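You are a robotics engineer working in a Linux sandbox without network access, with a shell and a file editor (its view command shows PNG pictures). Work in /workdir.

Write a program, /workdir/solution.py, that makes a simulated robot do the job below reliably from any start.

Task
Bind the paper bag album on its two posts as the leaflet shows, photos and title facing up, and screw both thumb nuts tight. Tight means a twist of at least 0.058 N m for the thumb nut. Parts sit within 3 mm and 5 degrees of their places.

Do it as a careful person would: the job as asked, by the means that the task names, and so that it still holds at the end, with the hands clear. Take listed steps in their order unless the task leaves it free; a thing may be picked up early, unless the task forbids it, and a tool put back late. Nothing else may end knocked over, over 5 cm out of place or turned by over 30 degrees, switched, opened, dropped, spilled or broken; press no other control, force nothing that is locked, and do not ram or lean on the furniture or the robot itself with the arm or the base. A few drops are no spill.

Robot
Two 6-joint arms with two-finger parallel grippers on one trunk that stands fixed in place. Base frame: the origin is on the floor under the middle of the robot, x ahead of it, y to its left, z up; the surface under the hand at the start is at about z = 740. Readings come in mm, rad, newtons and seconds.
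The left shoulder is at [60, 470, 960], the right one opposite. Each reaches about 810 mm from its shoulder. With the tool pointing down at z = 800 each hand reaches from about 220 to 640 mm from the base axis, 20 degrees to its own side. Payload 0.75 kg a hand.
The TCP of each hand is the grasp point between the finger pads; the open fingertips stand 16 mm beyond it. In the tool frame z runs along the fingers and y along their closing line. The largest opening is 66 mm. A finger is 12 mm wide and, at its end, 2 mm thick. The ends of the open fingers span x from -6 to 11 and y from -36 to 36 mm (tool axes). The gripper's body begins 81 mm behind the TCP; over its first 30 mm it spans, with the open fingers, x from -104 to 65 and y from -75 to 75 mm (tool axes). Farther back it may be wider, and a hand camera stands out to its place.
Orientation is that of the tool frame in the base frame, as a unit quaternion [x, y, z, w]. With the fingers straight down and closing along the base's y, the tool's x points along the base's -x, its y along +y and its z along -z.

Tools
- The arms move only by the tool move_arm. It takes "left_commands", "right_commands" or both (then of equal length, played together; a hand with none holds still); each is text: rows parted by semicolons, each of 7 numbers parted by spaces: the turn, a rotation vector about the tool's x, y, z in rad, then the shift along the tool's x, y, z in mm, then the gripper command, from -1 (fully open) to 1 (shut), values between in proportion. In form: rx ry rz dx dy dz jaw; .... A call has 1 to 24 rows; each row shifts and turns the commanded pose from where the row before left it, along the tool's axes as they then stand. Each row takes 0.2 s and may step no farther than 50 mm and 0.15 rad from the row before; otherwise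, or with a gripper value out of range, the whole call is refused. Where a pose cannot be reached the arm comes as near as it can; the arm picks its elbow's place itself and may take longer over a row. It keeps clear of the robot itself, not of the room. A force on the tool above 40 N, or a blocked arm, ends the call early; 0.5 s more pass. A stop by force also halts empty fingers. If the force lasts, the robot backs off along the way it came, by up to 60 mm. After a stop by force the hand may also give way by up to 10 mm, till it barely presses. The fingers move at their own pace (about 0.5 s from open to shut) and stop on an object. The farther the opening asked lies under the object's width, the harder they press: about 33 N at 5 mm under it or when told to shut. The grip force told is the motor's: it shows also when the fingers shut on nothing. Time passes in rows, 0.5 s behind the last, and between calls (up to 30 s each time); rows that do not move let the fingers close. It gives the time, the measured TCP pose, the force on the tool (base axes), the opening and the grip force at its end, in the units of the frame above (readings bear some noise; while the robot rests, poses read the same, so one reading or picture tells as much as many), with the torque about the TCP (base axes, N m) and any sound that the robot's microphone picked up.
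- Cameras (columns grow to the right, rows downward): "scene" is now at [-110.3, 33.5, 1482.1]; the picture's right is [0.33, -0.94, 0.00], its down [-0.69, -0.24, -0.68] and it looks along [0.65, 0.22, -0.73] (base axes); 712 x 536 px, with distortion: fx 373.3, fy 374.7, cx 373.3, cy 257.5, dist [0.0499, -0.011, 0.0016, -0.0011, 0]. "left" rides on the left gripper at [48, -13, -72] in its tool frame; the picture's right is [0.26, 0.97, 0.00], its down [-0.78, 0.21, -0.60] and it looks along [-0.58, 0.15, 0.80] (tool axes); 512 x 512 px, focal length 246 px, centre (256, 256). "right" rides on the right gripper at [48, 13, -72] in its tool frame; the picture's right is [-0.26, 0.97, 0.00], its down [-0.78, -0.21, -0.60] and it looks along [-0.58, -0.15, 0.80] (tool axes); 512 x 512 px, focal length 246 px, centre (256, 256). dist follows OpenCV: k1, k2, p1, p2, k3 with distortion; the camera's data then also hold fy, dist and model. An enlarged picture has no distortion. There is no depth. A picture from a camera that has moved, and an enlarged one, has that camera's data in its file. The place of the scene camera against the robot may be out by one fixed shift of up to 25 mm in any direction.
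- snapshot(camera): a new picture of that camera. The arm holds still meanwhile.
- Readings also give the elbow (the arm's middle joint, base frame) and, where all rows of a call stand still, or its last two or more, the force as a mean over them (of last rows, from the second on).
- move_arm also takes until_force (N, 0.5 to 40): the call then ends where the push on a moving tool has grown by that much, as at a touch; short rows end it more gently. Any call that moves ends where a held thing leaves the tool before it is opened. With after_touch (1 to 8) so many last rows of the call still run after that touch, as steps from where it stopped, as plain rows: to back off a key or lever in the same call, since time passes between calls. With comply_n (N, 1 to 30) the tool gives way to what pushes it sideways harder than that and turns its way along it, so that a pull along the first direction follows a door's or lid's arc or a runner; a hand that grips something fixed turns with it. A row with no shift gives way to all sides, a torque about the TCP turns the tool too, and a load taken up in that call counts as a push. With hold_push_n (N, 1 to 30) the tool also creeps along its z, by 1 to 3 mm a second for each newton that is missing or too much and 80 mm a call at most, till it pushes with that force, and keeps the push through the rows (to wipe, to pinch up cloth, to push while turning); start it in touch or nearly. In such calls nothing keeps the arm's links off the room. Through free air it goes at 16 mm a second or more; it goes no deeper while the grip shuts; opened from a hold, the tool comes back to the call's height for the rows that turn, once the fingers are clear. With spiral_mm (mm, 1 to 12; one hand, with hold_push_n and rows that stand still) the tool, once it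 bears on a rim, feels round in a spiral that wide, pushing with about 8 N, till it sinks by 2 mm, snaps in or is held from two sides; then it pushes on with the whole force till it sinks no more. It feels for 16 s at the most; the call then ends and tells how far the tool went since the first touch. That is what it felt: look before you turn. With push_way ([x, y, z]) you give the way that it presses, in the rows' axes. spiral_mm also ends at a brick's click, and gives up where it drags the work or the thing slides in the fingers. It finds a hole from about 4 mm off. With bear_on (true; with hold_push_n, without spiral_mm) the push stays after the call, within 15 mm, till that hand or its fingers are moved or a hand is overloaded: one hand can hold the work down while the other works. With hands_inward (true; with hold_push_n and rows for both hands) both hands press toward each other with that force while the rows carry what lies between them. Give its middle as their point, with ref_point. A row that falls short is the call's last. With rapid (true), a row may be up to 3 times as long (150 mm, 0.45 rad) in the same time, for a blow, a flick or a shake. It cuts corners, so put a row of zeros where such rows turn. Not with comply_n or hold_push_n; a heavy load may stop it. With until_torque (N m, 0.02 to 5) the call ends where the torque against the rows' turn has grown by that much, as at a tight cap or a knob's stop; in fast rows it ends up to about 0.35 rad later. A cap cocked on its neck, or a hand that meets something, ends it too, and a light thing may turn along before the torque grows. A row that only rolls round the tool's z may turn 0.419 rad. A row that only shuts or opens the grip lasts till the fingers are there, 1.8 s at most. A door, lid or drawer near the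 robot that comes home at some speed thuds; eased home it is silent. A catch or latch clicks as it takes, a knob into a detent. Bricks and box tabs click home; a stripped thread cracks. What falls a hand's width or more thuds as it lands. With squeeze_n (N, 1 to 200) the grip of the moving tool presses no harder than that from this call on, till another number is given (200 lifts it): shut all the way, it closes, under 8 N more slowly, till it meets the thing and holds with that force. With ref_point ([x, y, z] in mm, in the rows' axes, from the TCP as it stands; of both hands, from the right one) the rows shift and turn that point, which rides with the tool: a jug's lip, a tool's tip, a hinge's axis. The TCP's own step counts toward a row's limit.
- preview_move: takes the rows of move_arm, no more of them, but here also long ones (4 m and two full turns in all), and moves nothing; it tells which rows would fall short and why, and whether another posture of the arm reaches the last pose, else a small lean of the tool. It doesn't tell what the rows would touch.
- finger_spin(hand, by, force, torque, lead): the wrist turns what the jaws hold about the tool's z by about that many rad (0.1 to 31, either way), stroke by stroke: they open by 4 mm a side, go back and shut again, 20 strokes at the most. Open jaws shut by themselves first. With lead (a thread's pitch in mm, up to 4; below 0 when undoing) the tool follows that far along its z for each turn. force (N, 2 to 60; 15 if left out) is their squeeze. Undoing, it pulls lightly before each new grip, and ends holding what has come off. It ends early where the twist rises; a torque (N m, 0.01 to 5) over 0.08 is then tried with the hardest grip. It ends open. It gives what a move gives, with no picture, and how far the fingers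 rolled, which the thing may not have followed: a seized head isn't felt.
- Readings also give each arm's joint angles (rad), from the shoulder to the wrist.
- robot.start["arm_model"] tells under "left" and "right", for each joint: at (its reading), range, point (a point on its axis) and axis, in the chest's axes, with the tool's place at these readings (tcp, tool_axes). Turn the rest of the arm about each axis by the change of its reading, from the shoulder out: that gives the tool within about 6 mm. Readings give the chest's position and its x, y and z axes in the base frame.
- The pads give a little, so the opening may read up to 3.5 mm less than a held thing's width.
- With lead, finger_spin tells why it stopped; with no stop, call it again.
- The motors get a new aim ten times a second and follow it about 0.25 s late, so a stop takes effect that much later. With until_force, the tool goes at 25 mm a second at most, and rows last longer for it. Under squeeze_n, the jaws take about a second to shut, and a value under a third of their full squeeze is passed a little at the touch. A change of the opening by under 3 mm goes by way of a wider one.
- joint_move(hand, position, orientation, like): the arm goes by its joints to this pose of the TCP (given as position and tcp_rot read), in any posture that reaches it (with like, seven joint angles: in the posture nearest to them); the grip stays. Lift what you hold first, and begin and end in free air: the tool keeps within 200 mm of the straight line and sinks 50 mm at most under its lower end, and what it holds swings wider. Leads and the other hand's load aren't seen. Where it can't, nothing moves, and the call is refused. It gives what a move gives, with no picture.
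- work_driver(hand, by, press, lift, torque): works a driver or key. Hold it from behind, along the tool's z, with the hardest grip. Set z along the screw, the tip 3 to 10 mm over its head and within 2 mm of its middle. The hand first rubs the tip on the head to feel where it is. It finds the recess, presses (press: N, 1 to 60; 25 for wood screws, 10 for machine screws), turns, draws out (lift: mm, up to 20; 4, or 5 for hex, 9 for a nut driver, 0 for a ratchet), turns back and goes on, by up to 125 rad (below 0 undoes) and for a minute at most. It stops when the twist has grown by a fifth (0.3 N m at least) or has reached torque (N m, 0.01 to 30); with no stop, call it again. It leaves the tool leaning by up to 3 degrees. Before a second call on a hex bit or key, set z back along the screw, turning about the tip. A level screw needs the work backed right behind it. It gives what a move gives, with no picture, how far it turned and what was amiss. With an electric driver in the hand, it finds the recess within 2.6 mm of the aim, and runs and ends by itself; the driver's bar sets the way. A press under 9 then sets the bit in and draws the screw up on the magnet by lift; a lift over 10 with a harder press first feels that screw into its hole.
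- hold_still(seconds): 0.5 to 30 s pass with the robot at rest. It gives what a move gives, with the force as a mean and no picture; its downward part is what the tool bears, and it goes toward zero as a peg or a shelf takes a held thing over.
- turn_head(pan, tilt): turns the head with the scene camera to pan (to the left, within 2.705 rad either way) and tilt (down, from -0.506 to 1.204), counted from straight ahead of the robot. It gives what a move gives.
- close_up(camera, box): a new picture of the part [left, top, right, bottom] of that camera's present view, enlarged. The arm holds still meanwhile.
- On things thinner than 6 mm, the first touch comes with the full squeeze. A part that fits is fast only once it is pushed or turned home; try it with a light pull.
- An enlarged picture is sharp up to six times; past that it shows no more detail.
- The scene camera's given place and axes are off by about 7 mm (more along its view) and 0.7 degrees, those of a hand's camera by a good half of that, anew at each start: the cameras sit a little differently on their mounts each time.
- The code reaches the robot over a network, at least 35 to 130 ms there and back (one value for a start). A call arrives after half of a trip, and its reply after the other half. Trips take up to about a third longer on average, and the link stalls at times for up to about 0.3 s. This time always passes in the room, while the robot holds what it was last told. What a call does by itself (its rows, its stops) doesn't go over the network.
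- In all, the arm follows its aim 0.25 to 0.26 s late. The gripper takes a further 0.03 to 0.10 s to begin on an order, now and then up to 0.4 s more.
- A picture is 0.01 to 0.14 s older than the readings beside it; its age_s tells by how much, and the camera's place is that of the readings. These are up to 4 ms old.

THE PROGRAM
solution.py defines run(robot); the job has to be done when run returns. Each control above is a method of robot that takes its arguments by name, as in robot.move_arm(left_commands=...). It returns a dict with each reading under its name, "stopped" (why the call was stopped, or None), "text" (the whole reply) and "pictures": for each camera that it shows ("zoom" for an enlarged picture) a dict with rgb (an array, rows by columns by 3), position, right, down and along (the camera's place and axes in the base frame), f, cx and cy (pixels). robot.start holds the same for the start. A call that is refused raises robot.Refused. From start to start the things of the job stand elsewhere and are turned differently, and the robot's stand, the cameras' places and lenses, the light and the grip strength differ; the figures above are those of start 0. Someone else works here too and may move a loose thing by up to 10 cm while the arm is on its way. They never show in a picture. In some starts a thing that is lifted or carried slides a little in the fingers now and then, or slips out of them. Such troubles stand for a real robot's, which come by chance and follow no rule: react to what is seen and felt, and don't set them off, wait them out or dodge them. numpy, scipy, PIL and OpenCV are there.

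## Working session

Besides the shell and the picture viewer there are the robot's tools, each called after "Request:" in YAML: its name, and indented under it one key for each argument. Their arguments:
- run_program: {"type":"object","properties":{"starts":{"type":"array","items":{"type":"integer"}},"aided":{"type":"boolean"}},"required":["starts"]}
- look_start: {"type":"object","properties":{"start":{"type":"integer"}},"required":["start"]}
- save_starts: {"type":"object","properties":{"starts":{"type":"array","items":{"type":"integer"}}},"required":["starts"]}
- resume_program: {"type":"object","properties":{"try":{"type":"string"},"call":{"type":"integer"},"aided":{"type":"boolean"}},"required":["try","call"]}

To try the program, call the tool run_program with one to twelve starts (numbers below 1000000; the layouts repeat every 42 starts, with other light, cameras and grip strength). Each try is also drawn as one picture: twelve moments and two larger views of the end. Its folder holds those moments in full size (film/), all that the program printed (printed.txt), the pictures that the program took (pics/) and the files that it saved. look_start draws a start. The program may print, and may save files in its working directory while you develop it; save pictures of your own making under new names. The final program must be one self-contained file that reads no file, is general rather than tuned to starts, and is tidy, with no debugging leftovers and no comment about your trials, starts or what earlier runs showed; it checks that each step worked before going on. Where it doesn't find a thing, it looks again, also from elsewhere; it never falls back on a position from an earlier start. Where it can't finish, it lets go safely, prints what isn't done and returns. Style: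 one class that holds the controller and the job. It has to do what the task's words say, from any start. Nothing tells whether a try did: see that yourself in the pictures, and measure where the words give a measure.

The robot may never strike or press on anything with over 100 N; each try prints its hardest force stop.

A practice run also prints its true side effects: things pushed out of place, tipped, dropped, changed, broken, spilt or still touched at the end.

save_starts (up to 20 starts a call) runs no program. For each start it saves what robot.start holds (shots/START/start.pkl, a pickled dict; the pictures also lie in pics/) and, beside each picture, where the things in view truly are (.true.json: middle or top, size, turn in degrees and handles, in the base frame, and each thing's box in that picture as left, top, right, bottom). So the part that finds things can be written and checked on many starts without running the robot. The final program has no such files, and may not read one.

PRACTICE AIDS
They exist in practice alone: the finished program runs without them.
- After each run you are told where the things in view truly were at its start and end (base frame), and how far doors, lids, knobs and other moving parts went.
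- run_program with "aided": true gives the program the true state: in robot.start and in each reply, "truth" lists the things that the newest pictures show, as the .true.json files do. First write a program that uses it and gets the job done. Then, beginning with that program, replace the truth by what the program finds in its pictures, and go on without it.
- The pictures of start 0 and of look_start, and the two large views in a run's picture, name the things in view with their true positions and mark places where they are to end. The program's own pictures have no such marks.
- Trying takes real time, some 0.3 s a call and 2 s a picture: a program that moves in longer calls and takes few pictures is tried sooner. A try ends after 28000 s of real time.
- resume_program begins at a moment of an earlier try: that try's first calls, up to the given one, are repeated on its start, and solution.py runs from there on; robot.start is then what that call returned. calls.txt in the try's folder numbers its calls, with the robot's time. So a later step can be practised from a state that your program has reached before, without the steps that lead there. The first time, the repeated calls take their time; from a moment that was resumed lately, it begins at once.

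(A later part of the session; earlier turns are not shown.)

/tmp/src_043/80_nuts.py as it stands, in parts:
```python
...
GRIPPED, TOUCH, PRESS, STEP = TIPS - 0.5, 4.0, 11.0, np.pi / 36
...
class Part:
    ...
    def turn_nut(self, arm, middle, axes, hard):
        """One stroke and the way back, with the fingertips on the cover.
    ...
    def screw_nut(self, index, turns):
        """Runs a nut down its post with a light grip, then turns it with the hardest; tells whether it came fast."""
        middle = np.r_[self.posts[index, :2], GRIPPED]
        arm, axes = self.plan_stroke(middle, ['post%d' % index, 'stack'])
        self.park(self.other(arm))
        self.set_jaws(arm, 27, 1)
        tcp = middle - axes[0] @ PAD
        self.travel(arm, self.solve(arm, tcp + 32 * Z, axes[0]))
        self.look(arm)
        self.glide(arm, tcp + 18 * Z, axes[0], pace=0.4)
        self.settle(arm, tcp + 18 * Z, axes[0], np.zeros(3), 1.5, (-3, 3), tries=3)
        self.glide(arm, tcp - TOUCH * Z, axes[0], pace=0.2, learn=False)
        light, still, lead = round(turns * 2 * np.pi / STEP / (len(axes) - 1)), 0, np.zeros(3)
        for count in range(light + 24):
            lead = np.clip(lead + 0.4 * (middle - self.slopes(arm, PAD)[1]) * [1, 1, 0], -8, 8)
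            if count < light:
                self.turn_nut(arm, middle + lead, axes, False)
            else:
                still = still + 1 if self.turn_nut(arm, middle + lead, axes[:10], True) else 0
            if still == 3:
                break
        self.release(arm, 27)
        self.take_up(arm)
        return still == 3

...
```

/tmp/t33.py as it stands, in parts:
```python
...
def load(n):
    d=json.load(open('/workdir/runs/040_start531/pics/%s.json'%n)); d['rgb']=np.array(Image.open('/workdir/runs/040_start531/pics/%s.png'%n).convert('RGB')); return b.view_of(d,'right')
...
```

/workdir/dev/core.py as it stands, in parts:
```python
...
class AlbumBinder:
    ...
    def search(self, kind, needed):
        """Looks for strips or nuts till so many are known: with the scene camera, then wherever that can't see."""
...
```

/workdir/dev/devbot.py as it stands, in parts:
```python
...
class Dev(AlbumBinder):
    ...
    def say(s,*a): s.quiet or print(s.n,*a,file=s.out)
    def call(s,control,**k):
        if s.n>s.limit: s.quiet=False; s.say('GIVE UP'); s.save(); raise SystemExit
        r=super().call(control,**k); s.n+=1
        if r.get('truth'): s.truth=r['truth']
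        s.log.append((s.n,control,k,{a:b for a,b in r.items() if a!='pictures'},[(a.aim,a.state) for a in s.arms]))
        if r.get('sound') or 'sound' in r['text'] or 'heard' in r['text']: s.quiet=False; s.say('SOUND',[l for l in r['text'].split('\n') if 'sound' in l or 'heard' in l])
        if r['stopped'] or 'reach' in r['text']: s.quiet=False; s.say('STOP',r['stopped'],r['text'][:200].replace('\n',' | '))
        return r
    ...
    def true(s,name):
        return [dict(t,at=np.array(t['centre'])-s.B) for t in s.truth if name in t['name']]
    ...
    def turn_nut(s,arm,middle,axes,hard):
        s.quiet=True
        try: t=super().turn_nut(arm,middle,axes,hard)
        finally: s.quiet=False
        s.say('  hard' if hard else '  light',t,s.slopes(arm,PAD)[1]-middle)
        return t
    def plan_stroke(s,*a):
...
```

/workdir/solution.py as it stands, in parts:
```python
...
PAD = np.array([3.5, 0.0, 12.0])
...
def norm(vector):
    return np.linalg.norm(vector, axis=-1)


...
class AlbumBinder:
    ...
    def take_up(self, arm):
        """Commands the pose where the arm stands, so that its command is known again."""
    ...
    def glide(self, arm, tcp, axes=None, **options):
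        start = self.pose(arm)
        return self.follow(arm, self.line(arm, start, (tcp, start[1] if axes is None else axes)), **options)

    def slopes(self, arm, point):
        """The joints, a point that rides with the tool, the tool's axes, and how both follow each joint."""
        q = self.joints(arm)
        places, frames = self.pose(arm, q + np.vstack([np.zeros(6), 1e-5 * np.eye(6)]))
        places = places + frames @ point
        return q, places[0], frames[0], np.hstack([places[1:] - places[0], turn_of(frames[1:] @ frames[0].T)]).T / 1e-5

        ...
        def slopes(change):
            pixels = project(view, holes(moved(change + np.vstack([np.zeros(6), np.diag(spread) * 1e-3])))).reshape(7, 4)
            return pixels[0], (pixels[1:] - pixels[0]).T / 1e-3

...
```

```bash
cd /workdir; grep -n "STEP fasten (1, 0)" runs/044_start698/out.txt; awk '/STEP fasten \(1, 0\)/{f=1} f' runs/044_start698/out.txt | head -75 | cut -c1-170
```

```text
183:271 STEP fasten (1, 0) t 422.1 real 468
271 STEP fasten (1, 0) t 422.1 real 468
271   plan nut6 left 0.8 final [-101.51 -155.05  764.5 ] tool [-0.   -0.5  -0.87] skew 0.00
275   jaws 25.0 -> 24.7 0.0 dt 2.6
278 look left True 1.4 [ 0.29  0.07 -1.02]
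279   loose fit 0.46 share 0.85 [-100.97 -154.68  764.5 ] moved [0.54 0.37 0.  ] 0.0
280   settle 1.13 in 0
281   settle 0.87 in 0
283   jaws 0 -> 17.7 11.7 dt 1.4
289 look left True -0.4 [0.05 0.01 0.83]
290   settle 0.97 in 1
291   post moved [-0.22 -0.25  0.  ]
291   held nut [ 0.17 -0.53  0.1 ] rel [ 55.02  -0.01  13.25 -14.8    0.1   13.25]
293   settle 0.47 in 2
296   held nut [-0.02  0.03 -0.01] rel [69.82  0.87  3.44 -0.    0.97  3.44]
297   jaws 28 -> 27.6 0.0 dt 1.7
298   stroke left 90 [ 0.34  0.06 -0.94]
299   jaws 27 -> 27.6 0.0 dt 1.0
302 look left True -0.7 [-0.15 -0.08  0.12]
303   settle 0.39 in 0
308   light False [ 0.71 -1.59 -2.26]
312   light False [ 0.21 -1.37 -2.27]
316   light False [ 0.45 -2.37 -2.17]
320   light False [ 0.21 -2.25 -1.99]
324   light False [ 0.8  -3.09 -2.27]
328   light False [ 0.1  -3.51 -2.21]
332   light False [-0.12 -3.67 -2.32]
336   light False [ 0.46 -4.13 -2.12]
340   light False [ 0.19 -4.88 -2.15]
344   light False [ 0.01 -5.63 -1.99]
348   light False [-0.5  -5.58 -1.61]
352   light False [-0.62 -6.21 -1.45]
356   light False [-0.6  -7.07 -1.57]
360   light False [-0.83 -7.57 -1.42]
364   light False [-0.52 -7.98 -1.8 ]
368   light False [-0.94 -8.57 -1.65]
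372   light False [-0.96 -8.89 -1.7 ]
376   light False [-0.64 -9.53 -1.7 ]
380   light False [ 0.   -9.78 -1.58]
384   light False [  0.02 -10.12  -1.73]
388   light False [ -0.26 -10.36  -1.55]
392   light False [ -0.5  -11.37  -1.4 ]
396   light False [  0.6  -12.03  -1.9 ]
400   light False [ -0.92 -11.75  -1.77]
404   light False [ -0.04 -12.44  -1.93]
408   light False [  0.28 -12.87  -2.21]
412   light True [  0.66 -13.26  -2.25]
416   light True [  1.34 -12.96  -2.29]
424   hard True [  0.58 -12.99  -2.14]
432   hard True [  3.33 -12.64   2.94]
440   hard True [  3.24 -13.06   2.85]
441   jaws 27 -> 26.8 0.6 dt 0.8
445 look left True 5.1 [0.06 0.42 0.28]
446   nut height None [0.2]
446   TRUE [([80.0, 51.0, 853.0], [846.0, 860.0], 2), ([43.0, 1.0, 829.0], [803.0, 856.0], 2)]
446 TROUBLE RuntimeError('a nut did not come tight') fasten:1986
447   TRUTH page[43, 2, 813] y-92 t2; strip[45, 53, 825] y-93 t2; page[44, 2, 821] y-92 t2; strip[45, 54, 817] y88 t2; page[43, 2, 829] y-92 t2; strip[45, 54, 833] y-92 t
448 STEP fasten (1, 1) t 859.0 real 1803
450 look left True -0.3 [-0.24 -0.4  -0.54]
451   nut height None [0.48]
451   TRUE [([80.0, 51.0, 853.0], [846.0, 860.0], 2), ([43.0, 1.0, 829.0], [803.0, 856.0], 2)]
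455   survey n[111, 101, 764]
457 look left True -2.5 [-0.06 -0.11  0.15]
459 look left True 2.3 [-0.23  0.32  0.4 ]
461 look left True 3.8 [-0.13  0.65 -0.6 ]
462   see_nut None
465 look right True 5.9 [-0.37  0.68 -0.05]
468 look left False 0.0 [0. 0. 0.]
470 look left True 3.1 [-0.73 -0.24  0.26]
473 look right True 3.5 [ 0.03  0.36 -0.06]
475 look right True 3.9 [-0.47 -0.52 -0.42]
477 look right True 9.0 [-0.14  0.86  0.67]
480 look left True 0.6 [ 0.38 -0.14  0.12]
482 look left True -1.1 [0.03 0.06 0.07]
484 look left True 2.3 [-0.38 -0.06 -0.41]
485   see_nut None
```

```bash
cd /workdir; python3 - <<'E'
import pickle,numpy as np
L=pickle.load(open('runs/044_start698/log.pkl','rb'))
on=False
for n,c,k,r,a in L:
    if 'left_position' in r and 300<=n<=450:
        T=r.get('truth') or []
        f=lambda s:[ (t['centre'],t['yaw'],t['tilt']) for t in T if s in t['name'] and t['centre'][2]>(790 if s!='board' else 0)]
        if n%4==0 or n>420: print(n,r['left_position'],r['left_grip_width'],r['left_ft_force'],r['left_ft_torque'][2],f('nut'),f('board'),f('back cover'))
E
```

```text
300 [537.6, 130.4, 893.3] 27.6 [-7.6, 7.5, 0.0] -0.03 [([540.0, 132.0, 853.0], 84.0, 0)] [([465.0, 80.0, 774.0], -90.0, 0)] [([505.0, 80.0, 826.0], -90.0, 0)]
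304 [538.7, 129.9, 859.6] 27.4 [1.9, -1.6, 6.5] 0.04 [([540.0, 132.0, 853.0], 84.0, 0)] [([465.0, 80.0, 774.0], -90.0, 0)] [([505.0, 80.0, 826.0], -90.0, 0)]
308 [539.0, 128.2, 860.0] 26.8 [-9.9, 7.9, 1.2] -0.07 [([540.0, 132.0, 853.0], -11.0, 0)] [([465.0, 80.0, 774.0], -90.0, 0)] [([505.0, 80.0, 826.0], -90.0, 0)]
312 [538.2, 129.2, 860.0] 26.8 [-8.5, 7.6, 0.8] -0.08 [([540.0, 132.0, 853.0], -101.0, 0)] [([465.0, 80.0, 774.0], -90.0, 0)] [([505.0, 80.0, 826.0], -90.0, 0)]
316 [538.6, 128.5, 860.0] 26.8 [-8.4, 8.4, 0.6] -0.03 [([540.0, 132.0, 853.0], 169.0, 0)] [([465.0, 80.0, 774.0], -90.0, 0)] [([505.0, 80.0, 826.0], -90.0, 0)]
320 [538.0, 129.1, 860.2] 26.8 [-8.6, 8.2, 0.5] -0.06 [([540.0, 132.0, 852.0], 79.0, 0)] [([465.0, 80.0, 774.0], -90.0, 0)] [([505.0, 80.0, 826.0], -90.0, 0)]
324 [538.9, 128.4, 859.9] 26.8 [-8.0, 7.6, 1.4] -0.06 [([540.0, 131.0, 852.0], -11.0, 0)] [([465.0, 80.0, 774.0], -90.0, 0)] [([505.0, 79.0, 826.0], -90.0, 0)]
328 [537.8, 128.9, 860.0] 26.8 [-9.2, 8.4, -0.1] -0.06 [([540.0, 131.0, 852.0], -101.0, 0)] [([465.0, 80.0, 774.0], -90.0, 0)] [([505.0, 79.0, 826.0], -90.0, 0)]
332 [537.9, 129.1, 860.0] 26.8 [-9.7, 8.3, 0.2] -0.05 [([540.0, 132.0, 852.0], 169.0, 0)] [([465.0, 80.0, 774.0], -90.0, 0)] [([505.0, 80.0, 826.0], -90.0, 0)]
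336 [538.7, 129.0, 860.0] 26.8 [-9.9, 8.1, 0.7] -0.05 [([540.0, 132.0, 852.0], 79.0, 0)] [([465.0, 80.0, 774.0], -90.0, 0)] [([505.0, 80.0, 826.0], -90.0, 0)]
340 [538.2, 128.5, 860.1] 26.6 [-8.9, 8.5, 1.6] -0.06 [([540.0, 131.0, 851.0], -12.0, 0)] [([465.0, 80.0, 774.0], -90.0, 0)] [([505.0, 79.0, 826.0], -90.0, 0)]
344 [538.1, 128.2, 860.2] 26.8 [-8.7, 7.6, 0.8] -0.09 [([540.0, 131.0, 851.0], -101.0, 0)] [([465.0, 80.0, 774.0], -90.0, 0)] [([505.0, 79.0, 826.0], -90.0, 0)]
348 [537.7, 129.0, 860.7] 26.8 [-8.4, 7.7, 0.3] -0.06 [([540.0, 131.0, 851.0], 169.0, 0)] [([465.0, 80.0, 774.0], -90.0, 0)] [([505.0, 79.0, 826.0], -90.0, 0)]
352 [537.7, 128.7, 860.8] 26.8 [-8.9, 7.9, 0.5] -0.04 [([540.0, 131.0, 851.0], 78.0, 0)] [([465.0, 80.0, 774.0], -90.0, 0)] [([505.0, 79.0, 826.0], -90.0, 0)]
356 [538.1, 128.4, 860.6] 26.8 [-9.3, 7.5, 0.4] -0.07 [([540.0, 131.0, 851.0], -11.0, 0)] [([465.0, 80.0, 774.0], -90.0, 0)] [([505.0, 79.0, 826.0], -90.0, 0)]
360 [538.0, 128.3, 860.7] 26.8 [-8.9, 7.7, 1.2] -0.04 [([540.0, 132.0, 850.0], -101.0, 0)] [([465.0, 80.0, 774.0], -90.0, 0)] [([505.0, 80.0, 826.0], -90.0, 0)]
364 [538.5, 128.6, 860.4] 26.8 [-8.4, 8.1, 1.3] -0.08 [([540.0, 131.0, 850.0], 169.0, 0)] [([465.0, 80.0, 774.0], -90.0, 0)] [([505.0, 79.0, 826.0], -90.0, 0)]
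368 [538.1, 128.5, 860.6] 26.8 [-8.3, 9.3, 0.0] -0.03 [([540.0, 131.0, 850.0], 79.0, 0)] [([465.0, 80.0, 774.0], -90.0, 0)] [([505.0, 79.0, 826.0], -90.0, 0)]
372 [538.1, 128.8, 860.5] 26.6 [-8.8, 8.2, 1.3] -0.11 [([540.0, 131.0, 850.0], -12.0, 0)] [([465.0, 80.0, 774.0], -90.0, 0)] [([505.0, 79.0, 826.0], -90.0, 0)]
376 [538.4, 128.4, 860.6] 26.8 [-8.3, 7.0, 0.0] -0.07 [([540.0, 131.0, 850.0], -101.0, 0)] [([465.0, 80.0, 774.0], -90.0, 0)] [([505.0, 79.0, 826.0], -90.0, 0)]
380 [539.2, 128.0, 860.7] 26.8 [-9.0, 8.1, 0.8] -0.06 [([540.0, 132.0, 849.0], 169.0, 0)] [([465.0, 80.0, 774.0], -90.0, 0)] [([505.0, 80.0, 826.0], -90.0, 0)]
384 [538.8, 127.7, 860.5] 26.8 [-8.6, 8.6, 1.0] -0.09 [([540.0, 131.0, 849.0], 79.0, 0)] [([465.0, 80.0, 774.0], -90.0, 0)] [([505.0, 79.0, 826.0], -90.0, 0)]
388 [538.3, 127.6, 860.7] 26.8 [-8.6, 8.8, 0.8] -0.05 [([540.0, 131.0, 849.0], -12.0, 0)] [([465.0, 80.0, 774.0], -90.0, 0)] [([505.0, 79.0, 826.0], -90.0, 0)]
392 [538.0, 126.7, 860.9] 26.6 [-8.8, 8.0, 0.7] -0.1 [([540.0, 131.0, 849.0], -101.0, 0)] [([465.0, 80.0, 774.0], -90.0, 0)] [([505.0, 79.0, 826.0], -90.0, 0)]
396 [539.2, 126.1, 860.4] 26.8 [-9.2, 9.3, 1.3] -0.1 [([540.0, 131.0, 849.0], 168.0, 0)] [([465.0, 80.0, 774.0], -90.0, 0)] [([505.0, 79.0, 826.0], -90.0, 0)]
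400 [537.3, 126.3, 860.5] 26.8 [-9.5, 7.8, 0.2] -0.05 [([540.0, 131.0, 848.0], 79.0, 0)] [([465.0, 80.0, 774.0], -90.0, 0)] [([505.0, 79.0, 826.0], -90.0, 0)]
404 [538.6, 125.4, 860.3] 26.6 [-8.7, 8.8, 0.2] -0.07 [([541.0, 131.0, 848.0], -11.0, 0)] [([465.0, 80.0, 774.0], -90.0, 0)] [([506.0, 79.0, 826.0], -90.0, 0)]
408 [538.8, 125.1, 860.1] 26.8 [-8.6, 8.4, 1.5] -0.08 [([540.0, 131.0, 848.0], -102.0, 0)] [([465.0, 80.0, 774.0], -90.0, 0)] [([505.0, 79.0, 826.0], -90.0, 0)]
412 [538.9, 124.7, 860.0] 27.4 [-8.7, 8.0, 0.3] -0.05 [([540.0, 131.0, 848.0], -180.0, 0)] [([465.0, 80.0, 774.0], -90.0, 0)] [([505.0, 79.0, 826.0], -90.0, 0)]
416 [539.3, 125.0, 860.0] 27.0 [-8.5, 8.6, 0.5] -0.04 [([540.0, 131.0, 848.0], -180.0, 0)] [([465.0, 80.0, 774.0], -90.0, 0)] [([505.0, 79.0, 826.0], -90.0, 0)]
420 [542.5, 129.1, 859.5] 17.3 [4.8, -2.5, 4.6] 0.17 [([541.0, 131.0, 848.0], -180.0, 0)] [([465.0, 79.0, 774.0], -90.0, 0)] [([506.0, 79.0, 826.0], -90.0, 0)]
421 [543.6, 128.2, 859.5] 16.1 [9.3, -4.4, 2.5] 0.07 [([541.0, 131.0, 848.0], -180.0, 0)] [([465.0, 79.0, 774.0], -90.0, 0)] [([506.0, 79.0, 826.0], -90.0, 0)]
422 [544.0, 127.2, 859.7] 16.5 [8.0, -2.7, 0.2] 0.3 [([541.0, 131.0, 848.0], -180.0, 0)] [([465.0, 79.0, 774.0], -90.0, 0)] [([505.0, 80.0, 826.0], -90.0, 0)]
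423 [544.8, 128.3, 859.8] 26.4 [-3.7, 2.6, -0.4] -0.03 [([540.0, 131.0, 848.0], -180.0, 0)] [([465.0, 79.0, 774.0], -90.0, 0)] [([505.0, 79.0, 826.0], -90.0, 0)]
424 [538.2, 124.7, 860.2] 26.4 [-7.3, 8.9, -0.4] -0.06 [([540.0, 131.0, 848.0], -180.0, 0)] [([465.0, 79.0, 774.0], -90.0, 0)] [([505.0, 79.0, 826.0], -90.0, 0)]
425 [540.1, 128.8, 859.6] 17.7 [0.5, 1.8, 9.2] 0.18 [([541.0, 131.0, 848.0], -180.0, 0)] [([465.0, 79.0, 774.0], -90.0, 0)] [([506.0, 79.0, 826.0], -90.0, 0)]
426 [540.1, 128.9, 859.6] 17.7 [2.3, -1.3, 6.9] 0.12 [([541.0, 131.0, 848.0], -180.0, 0)] [([465.0, 79.0, 774.0], -90.0, 0)] [([506.0, 79.0, 826.0], -90.0, 0)]
427 [540.1, 129.1, 859.6] 16.9 [2.5, -1.2, 6.0] 0.21 [([541.0, 131.0, 848.0], -180.0, 0)] [([465.0, 79.0, 774.0], -90.0, 0)] [([506.0, 79.0, 826.0], -90.0, 0)]
428 [542.4, 129.1, 859.8] 17.3 [4.1, 0.0, 6.1] 0.18 [([541.0, 131.0, 848.0], -180.0, 0)] [([465.0, 79.0, 774.0], -90.0, 0)] [([506.0, 79.0, 827.0], -90.0, 0)]
429 [543.4, 128.1, 859.5] 16.1 [7.2, -2.6, 3.9] 0.1 [([541.0, 131.0, 848.0], -180.0, 0)] [([465.0, 79.0, 774.0], -90.0, 0)] [([506.0, 79.0, 826.0], -90.0, 0)]
430 [545.5, 126.6, 864.8] 16.7 [4.8, -2.4, 1.2] 0.3 [([543.0, 130.0, 853.0], 179.0, 2)] [([465.0, 79.0, 774.0], -90.0, 0)] [([506.0, 80.0, 830.0], -92.0, 2)]
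431 [546.2, 127.2, 865.0] 26.6 [-3.5, 2.8, -1.4] 0.0 [([543.0, 132.0, 853.0], 179.0, 2)] [([465.0, 79.0, 774.0], -90.0, 0)] [([507.0, 82.0, 829.0], -92.0, 2)]
432 [541.0, 125.2, 865.0] 26.8 [-7.5, 8.2, 3.6] 0.0 [([541.0, 131.0, 853.0], 180.0, 2)] [([465.0, 79.0, 774.0], -90.0, 0)] [([506.0, 81.0, 829.0], -91.0, 2)]
433 [542.2, 127.7, 864.8] 17.5 [-10.1, 12.2, 3.5] 0.0 [([543.0, 130.0, 853.0], 179.0, 2)] [([465.0, 79.0, 774.0], -90.0, 0)] [([507.0, 80.0, 829.0], -92.0, 2)]
434 [542.3, 127.9, 864.7] 17.7 [6.1, -3.1, 7.3] 0.08 [([543.0, 130.0, 853.0], 179.0, 2)] [([465.0, 79.0, 774.0], -90.0, 0)] [([507.0, 80.0, 829.0], -92.0, 2)]
435 [542.4, 128.1, 864.7] 16.9 [6.5, -2.1, 7.1] 0.21 [([543.0, 130.0, 853.0], 179.0, 2)] [([465.0, 79.0, 774.0], -90.0, 0)] [([507.0, 80.0, 829.0], -92.0, 2)]
436 [543.2, 128.7, 864.9] 17.3 [7.2, -3.2, 6.8] 0.25 [([546.0, 130.0, 853.0], 177.0, 2)] [([465.0, 79.0, 774.0], -90.0, 0)] [([508.0, 81.0, 829.0], -93.0, 2)]
437 [544.2, 129.3, 864.7] 16.5 [7.7, -2.7, 5.8] 0.05 [([547.0, 130.0, 853.0], 177.0, 2)] [([465.0, 79.0, 774.0], -90.0, 0)] [([509.0, 81.0, 829.0], -94.0, 2)]
438 [543.8, 130.2, 864.6] 16.7 [0.8, 2.5, 5.1] 0.36 [([547.0, 130.0, 853.0], 177.0, 2)] [([465.0, 79.0, 774.0], -90.0, 0)] [([509.0, 81.0, 829.0], -94.0, 2)]
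439 [542.9, 129.7, 865.1] 26.8 [-4.5, 3.1, -0.5] -0.01 [([547.0, 130.0, 853.0], 177.0, 2)] [([465.0, 79.0, 774.0], -90.0, 0)] [([509.0, 82.0, 829.0], -94.0, 2)]
440 [539.6, 124.9, 865.1] 26.8 [-8.3, 8.4, 3.0] -0.06 [([546.0, 130.0, 853.0], 177.0, 2)] [([465.0, 79.0, 774.0], -90.0, 0)] [([508.0, 81.0, 829.0], -93.0, 2)]
441 [539.6, 124.8, 865.1] 26.8 [-7.1, 8.5, 3.6] -0.08 [([546.0, 130.0, 853.0], 177.0, 2)] [([465.0, 79.0, 774.0], -90.0, 0)] [([508.0, 81.0, 829.0], -93.0, 2)]
442 [541.2, 110.2, 901.9] 26.6 [-4.7, 4.4, -2.1] -0.06 [([545.0, 131.0, 853.0], 178.0, 2)] [([465.0, 79.0, 774.0], -90.0, 0)] [([508.0, 81.0, 829.0], -93.0, 2)]
443 [541.1, 110.4, 902.7] 26.6 [-5.3, 5.0, -3.2] -0.05 [([545.0, 131.0, 853.0], 178.0, 2)] [([465.0, 79.0, 774.0], -90.0, 0)] [([508.0, 81.0, 829.0], -93.0, 2)]
444 [595.0, 185.1, 912.9] 26.6 [7.1, -2.6, -1.1] 0.02 [([545.0, 131.0, 853.0], 178.0, 2)] [([465.0, 79.0, 774.0], -90.0, 0)] [([508.0, 81.0, 829.0], -93.0, 2)]
448 [409.8, 486.6, 1107.2] 26.6 [7.3, -0.6, 2.9] -0.02 [([545.0, 131.0, 853.0], 178.0, 2)] [] []
449 [570.8, 189.2, 888.4] 26.6 [-8.2, 2.1, 2.0] -0.24 [([545.0, 131.0, 853.0], 178.0, 2)] [([465.0, 79.0, 774.0], -90.0, 0)] [([508.0, 81.0, 829.0], -93.0, 2)]
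```

```bash
cd /workdir; python3 - <<'E'
import re,glob,numpy as np
for f in sorted(glob.glob('runs/044_*/out.txt')):
    cur=None; out=[]
    for l in open(f):
        if ' stroke ' in l: cur=[l.split('stroke')[1].strip(),[]]; out.append(cur)
        m=re.search(r'(light|hard) (True|False) \[(.*)\]',l)
        if m: cur[1].append((m[1],np.array(m[3].split(),float)))
    for name,s in out:
        li=[v for k,v in s if k=='light']; ha=[v for k,v in s if k=='hard']
        print(f[14:17],name.ljust(34),len(li),len(ha),'first',li[0].round(1),'mid',li[len(li)//2].round(1),'last',li[-1].round(1),'hard',ha[-1].round(1))
E
python3 - <<'E'
import pickle,numpy as np
L=pickle.load(open('/workdir/runs/044_start698/log.pkl','rb'))
for n,c,k,r,a in L:
    if 'left_position' in r and (304<=n<=312 or 404<=n<=408):
        print(n,r['t'],r['left_joint angles'],a[0][0].round(3),r['left_position'],len(k['left_commands'].split(';')))
print([r['text'] for n,c,k,r,a in L if n==406][0])
E
```

```text
679 left 90 [ 0.28  0.2  -0.94]        28 3 first [ 1.  -0.4 -2.3] mid [ 1.   0.9 -1.5] last [ 2.8 -0.1 -2.5] hard [ 3.4  0.  -2.7]
681 left 90 [ 0.63  0.11 -0.77]        28 3 first [ 0.1  0.5 -1.4] mid [ 0.6  4.  -0.9] last [ 3.6  7.7 -1.6] hard [ 4.8  7.9 -1.7]
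681 left 90 [ 0.34  0.03 -0.94]        28 3 first [-0.5  0.3 -1.9] mid [-3.3  1.2 -1.9] last [-4.9 -0.  -2.4] hard [-4.6  0.4 -2.6]
682 left 90 [ 0.12  0.32 -0.94]        28 3 first [ 0.4 -0.3 -2.2] mid [ 2.6 -0.  -0.8] last [5.8 0.8 0.8] hard [6.4 0.4 1.9]
682 left 90 [ 0.17 -0.3  -0.94]        28 3 first [ 0.3 -1.2 -2.4] mid [-2.6  0.2 -1.9] last [-3.9  0.4  0.6] hard [-2.3 -0.4  2. ]
686 right 90 [-0.    0.64 -0.77]       28 3 first [ 0.3 -0.2 -1.9] mid [-2.3  1.6 -1.4] last [-3.5  3.1 -2.2] hard [-3.8  3.2 -2.1]
686 right 90 [-0.03  0.34 -0.94]       28 3 first [ 0.2 -0.3 -2.4] mid [ 2.2 -0.3 -2.4] last [ 1.8  1.4 -3. ] hard [ 1.9  2.3 -3. ]
688 left 90 [ 0.28  0.2  -0.94]        28 3 first [-1.   1.  -2.5] mid [ 1.2  2.6 -1.7] last [ 3.   5.2 -2.2] hard [ 3.9  5.3 -2.1]
688 left 90 [ 0.12 -0.32 -0.94]        28 3 first [ 1.5 -0.1 -2.8] mid [ 3.9  1.1 -2.6] last [ 7.2  2.5 -2.9] hard [ 8.   2.7 -3.1]
691 left 90 [ 0.59  0.05 -0.81]        28 3 first [-0.3 -0.1 -1.8] mid [-0.4  2.8 -1.6] last [-1.2  4.3 -2.2] hard [-1.4  4.2 -2.1]
691 left 90 [ 0.34  0.   -0.94]        28 3 first [ 0.4 -0.5 -2.1] mid [ 1.6 -4.7 -1.1] last [ 3.4 -6.9  0.2] hard [ 2.1 -7.4 -0.4]
693 left 90 [ 0.52  0.09 -0.85]        28 3 first [-1.3  0.2 -1.6] mid [ 0.5  4.  -0.4] last [ 2.2  6.5 -0.4] hard [ 2.2  5.9 -0. ]
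693 left 90 [ 0.32  0.12 -0.94]        28 3 first [ 0.  -0.2 -2.3] mid [ 2.8  2.  -1.9] last [ 6.7  4.6 -2.4] hard [ 6.7  3.5 -2.4]
695 left 90 [ 0.47  0.04 -0.88]        28 3 first [-0.2 -0.9 -2. ] mid [ 2.  -3.3 -1.7] last [ 2.2 -6.  -2.6] hard [ 3.1 -6.3 -2.5]
695 left 90 [ 0.33  0.09 -0.94]        28 3 first [ 0.1 -0.5 -2.4] mid [-0.1 -0.1 -2.9] last [ 0.1 -1.6 -3.1] hard [-0.4 -1.6 -3.4]
698 left 90 [ 0.34  0.06 -0.94]        28 3 first [ 0.7 -1.6 -2.3] mid [-0.5 -8.  -1.8] last [  1.3 -13.   -2.3] hard [  3.2 -13.1   2.8]
703 left 90 [ 0.26  0.22 -0.94]        28 3 first [-0.2 -0.1 -2.7] mid [ 4.2  2.4 -2.2] last [ 7.4 -0.7 -2.8] hard [ 6.5 -2.  -3. ]
703 left 90 [ 0.17 -0.3  -0.94]        28 3 first [ 1.4 -0.3 -2.6] mid [ 0.8 -0.3 -2.6] last [-0.8 -0.8 -3. ] hard [-1.  -0.6 -3. ]
705 left 65 [ 0.63 -0.11 -0.77]        39 3 first [ 0.  -0.9 -1. ] mid [-3.2  1.1 -0.3] last [-3.7  3.4  1.4] hard [-3.2  3.8  1.3]
705 left 90 [ 0.47  0.   -0.88]        28 8 first [ 1.   0.2 -1.5] mid [ 0.2  0.3 -0.2] last [ 0.1 -0.7  2.7] hard [-0.3 -0.7  5.3]
713 left 90 [ 0.59  0.05 -0.81]        28 3 first [-0.4 -1.5 -1.8] mid [-5.9 -6.4 -1.6] last [-9.  -9.6 -1.9] hard [-9.5 -8.1 -2.1]
713 left 90 [ 0.34  0.   -0.94]        28 3 first [ 0.5 -0.7 -2.4] mid [ 0.9 -5.1 -0.3] last [ 0.9 -8.8  4.2] hard [ 0.2 -9.8  5.4]
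304 487.4 [0.71, 0.778, 0.0, 1.079, -0.312, 1.077, 1.016] [ 0.708  0.749  1.051 -0.309  1.12   0.997] [538.7, 129.9, 859.6] 5
305 489.0 [0.71, 0.778, 0.0, 1.08, -0.319, 1.07, 1.016] [ 0.711  0.773  1.082 -0.318  1.067  1.015] [539.9, 130.2, 859.7] 1
306 493.3 [0.529, 0.777, 0.0, 1.084, 0.302, 1.059, -0.981] [ 0.711  0.773  1.082 -0.318  1.067  1.015] [539.9, 129.6, 858.7] 18
307 495.2 [0.529, 0.78, 0.0, 1.079, 0.302, 1.063, -0.981] [ 0.526  0.78   1.077  0.304  1.057 -0.991] [540.4, 129.4, 859.0] 1
308 498.8 [0.712, 0.782, 0.0, 1.073, -0.314, 1.077, 1.011] [ 0.526  0.78   1.077  0.304  1.057 -0.991] [539.0, 128.2, 860.0] 15
309 500.5 [0.712, 0.784, 0.0, 1.068, -0.319, 1.086, 1.016] [ 0.714  0.773  1.065 -0.318  1.078  1.016] [539.4, 129.8, 860.2] 1
310 504.8 [0.527, 0.777, 0.0, 1.086, 0.3, 1.061, -0.981] [ 0.714  0.773  1.065 -0.318  1.078  1.016] [540.0, 130.5, 858.8] 18
311 506.7 [0.527, 0.775, 0.0, 1.086, 0.302, 1.058, -0.986] [ 0.526  0.778  1.081  0.304  1.055 -0.993] [540.6, 130.6, 859.3] 1
312 510.4 [0.712, 0.777, 0.0, 1.082, -0.314, 1.072, 1.011] [ 0.526  0.778  1.081  0.304  1.055 -0.993] [538.2, 129.2, 860.0] 15
404 770.5 [0.716, 0.792, 0.0, 1.051, -0.312, 1.094, 1.011] [ 0.513  0.766  1.104  0.309  1.049 -1.01 ] [538.6, 125.4, 860.3] 15
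405 772.8 [0.714, 0.796, 0.0, 1.045, -0.319, 1.108, 1.016] [ 0.702  0.754  1.101 -0.318  1.058  1.009] [539.6, 128.9, 860.3] 1
406 777.0 [0.532, 0.785, 0.0, 1.065, 0.293, 1.072, -0.965] [ 0.702  0.754  1.101 -0.318  1.058  1.009] [540.6, 127.4, 858.8] 18
407 778.9 [0.531, 0.787, 0.0, 1.065, 0.297, 1.07, -0.97] [ 0.513  0.765  1.104  0.309  1.048 -1.01 ] [541.6, 128.0, 859.3] 1
408 782.5 [0.717, 0.796, 0.0, 1.045, -0.311, 1.098, 1.009] [ 0.513  0.765  1.104  0.309  1.048 -1.01 ] [538.8, 125.1, 860.1] 15
t: 777.0
left_position: [540.6, 127.4, 858.8]
left_tcp_rot: [0.629, 0.758, -0.109, 0.135]
left_ft_force: [-10.3, 7.9, 6.7]
left_ft_torque: [0.0, -0.19, 0.1]
left_grip_width: 16.7
left_gripper_force: 8.7
left_joint angles: [0.532, 0.785, 0.0, 1.065, 0.293, 1.072, -0.965]
left_elbow: [278.8, 341.1, 1129.9]
right_position: [408.3, -488.0, 1116.0]
right_tcp_rot: [0.024, 0.994, -0.001, 0.109]
right_ft_force: [0.2, -0.5, 0.3]
right_ft_torque: [0.02, -0.01, 0.0]
right_grip_width: 14.2
right_gripper_force: 0.1
right_joint angles: [-0.054, -0.166, 0.0, 1.585, 0.005, 1.506, -0.007]
right_elbow: [69.0, -471.1, 1266.1]
left joints allow a turn about the tool's z of: [2.094, -4.014]
chest position: [-0.2, -0.1, 959.9]
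chest axes: [[1.0, 0.0, 0.0002], [0.0, 1.0, 0.0], [-0.0002, 0.0, 1.0]]
head pan, tilt: [0.072, 1.044]
```

```bash
cd /workdir; grep -n "calls" src/*.py | cut -c1-170; sed -n '/def travel/,/def park/p' src/30_plan.py; for r in 705 713 682; do grep -h "TRUE \[\|nut height" runs/044_start$r/out.txt | tail -4 | cut -c1-200; done
```

```text
src/10_arm.py:10:            aim=None, calls=0, trim=np.zeros((2, 6)), jaw=-1.0, held=None, gripped=0.0, best_score=0.0)
src/10_arm.py:99:        arm.aim, arm.calls = q - self.lag(arm, q, 0), 0
src/10_arm.py:123:            (_, arm.aim, arm.jaw), arm.calls = some[-1], arm.calls + 1
src/30_plan.py:184:        if arm.calls > 25:
    def travel(self, arm, goal, pace=1.0):
        """Goes to a posture by a free way."""
        if arm.calls > 25:
            self.take_up(arm)
        path = self.route(arm, goal)
        if path is None:
            raise Trouble('no free way for the %s arm' % arm.name)
        if not self.follow(arm, path, pace):
            raise Trouble('the %s arm was stopped on its way' % arm.name)

    def park(self, arm):
505   nut height 845.8967047676894 [0.41]
505   TRUE [([75.0, 52.0, 848.0], [841.0, 855.0], 0), ([40.0, 0.0, 826.0], [803.0, 850.0], 0)]
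724   nut height 848.0349510198541 [0.38]
724   TRUE [([6.0, 52.0, 848.0], [841.0, 855.0], 0), ([76.0, 51.0, 848.0], [841.0, 855.0], 0), ([40.0, 0.0, 826.0], [803.0, 850.0], 0)]
454   nut height 846.8985568072599 [0.4]
454   TRUE [([75.0, 52.0, 848.0], [841.0, 855.0], 0), ([40.0, 0.0, 826.0], [803.0, 850.0], 0)]
626   nut height 849.3825450657022 [0.4]
626   TRUE [([76.0, 51.0, 848.0], [841.0, 855.0], 0), ([6.0, 51.0, 848.0], [842.0, 855.0], 0), ([41.0, -1.0, 826.0], [803.0, 850.0], 0)]
489   nut height 847.3134360007836 [0.42]
489   TRUE [([75.0, 52.0, 848.0], [841.0, 855.0], 0), ([40.0, 0.0, 826.0], [803.0, 850.0], 0)]
663   nut height 847.0373036332272 [0.42]
663   TRUE [([76.0, 51.0, 848.0], [841.0, 855.0], 0), ([6.0, 52.0, 848.0], [841.0, 855.0], 0), ([41.0, 0.0, 826.0], [803.0, 850.0], 0)]
```

```bash
cd /workdir; python3 - <<'E'
p='src/80_nuts.py'; s=open(p).read()
old=s[s.index("        self.glide(arm, tcp - TOUCH * Z, axes[0], pace=0.2, learn=False)\n        light, still"):s.index("            if still == 3:\n                break")]
new='''        light, still = round(turns * 2 * np.pi / STEP / (len(axes) - 1)), 0
        for count in range(light + 24):
            # The rows are relative, so their small errors add up unless the command is set anew.
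            if count % 3 == 0 or count >= light:
                self.take_up(arm)
                self.glide(arm, tcp - TOUCH * Z, axes[0], pace=0.2, learn=False)
            if count < light:
                self.turn_nut(arm, middle, axes, False)
            else:
                still = still + 1 if self.turn_nut(arm, middle, axes[:10], True) else 0
'''
open(p,'w').write(s.replace(old,new))
p='dev/devbot.py'; s=open(p).read()
s=s.replace("""        s.say('  hard' if hard else '  light',t,s.slopes(arm,PAD)[1]-middle)
""","""        tz=[r[arm.name+'_ft_torque'][2] for n,c,k,r,a in s.log[-5:-2] if arm.name+'_ft_torque' in r]
        fz=[r[arm.name+'_ft_force'][2] for n,c,k,r,a in s.log[-5:-2] if arm.name+'_ft_torque' in r]
        s.say('  hard' if hard else '  light',t,s.slopes(arm,PAD)[1]-middle,'Tz',tz if hard else tz[-1],'Fz',fz[-1],[(x['foot_top_z'][0],x['yaw']) for x in s.true('nut') if norm(x['at'][:2]-middle[:2])<12] if s.truth else '')
""")
s=s.replace("""        r=super().call(control,**k); s.n+=1
""","""        try: r=super().call(control,**k); s.n+=1
        except s.robot.Refused as e: s.quiet=False; s.say('REFUSED',control,str(e)[:150]); raise
""")
open(p,'w').write(s)
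E
python3 dev/build.py; cp dev/full.py solution.py
```

```text
(no output)
```

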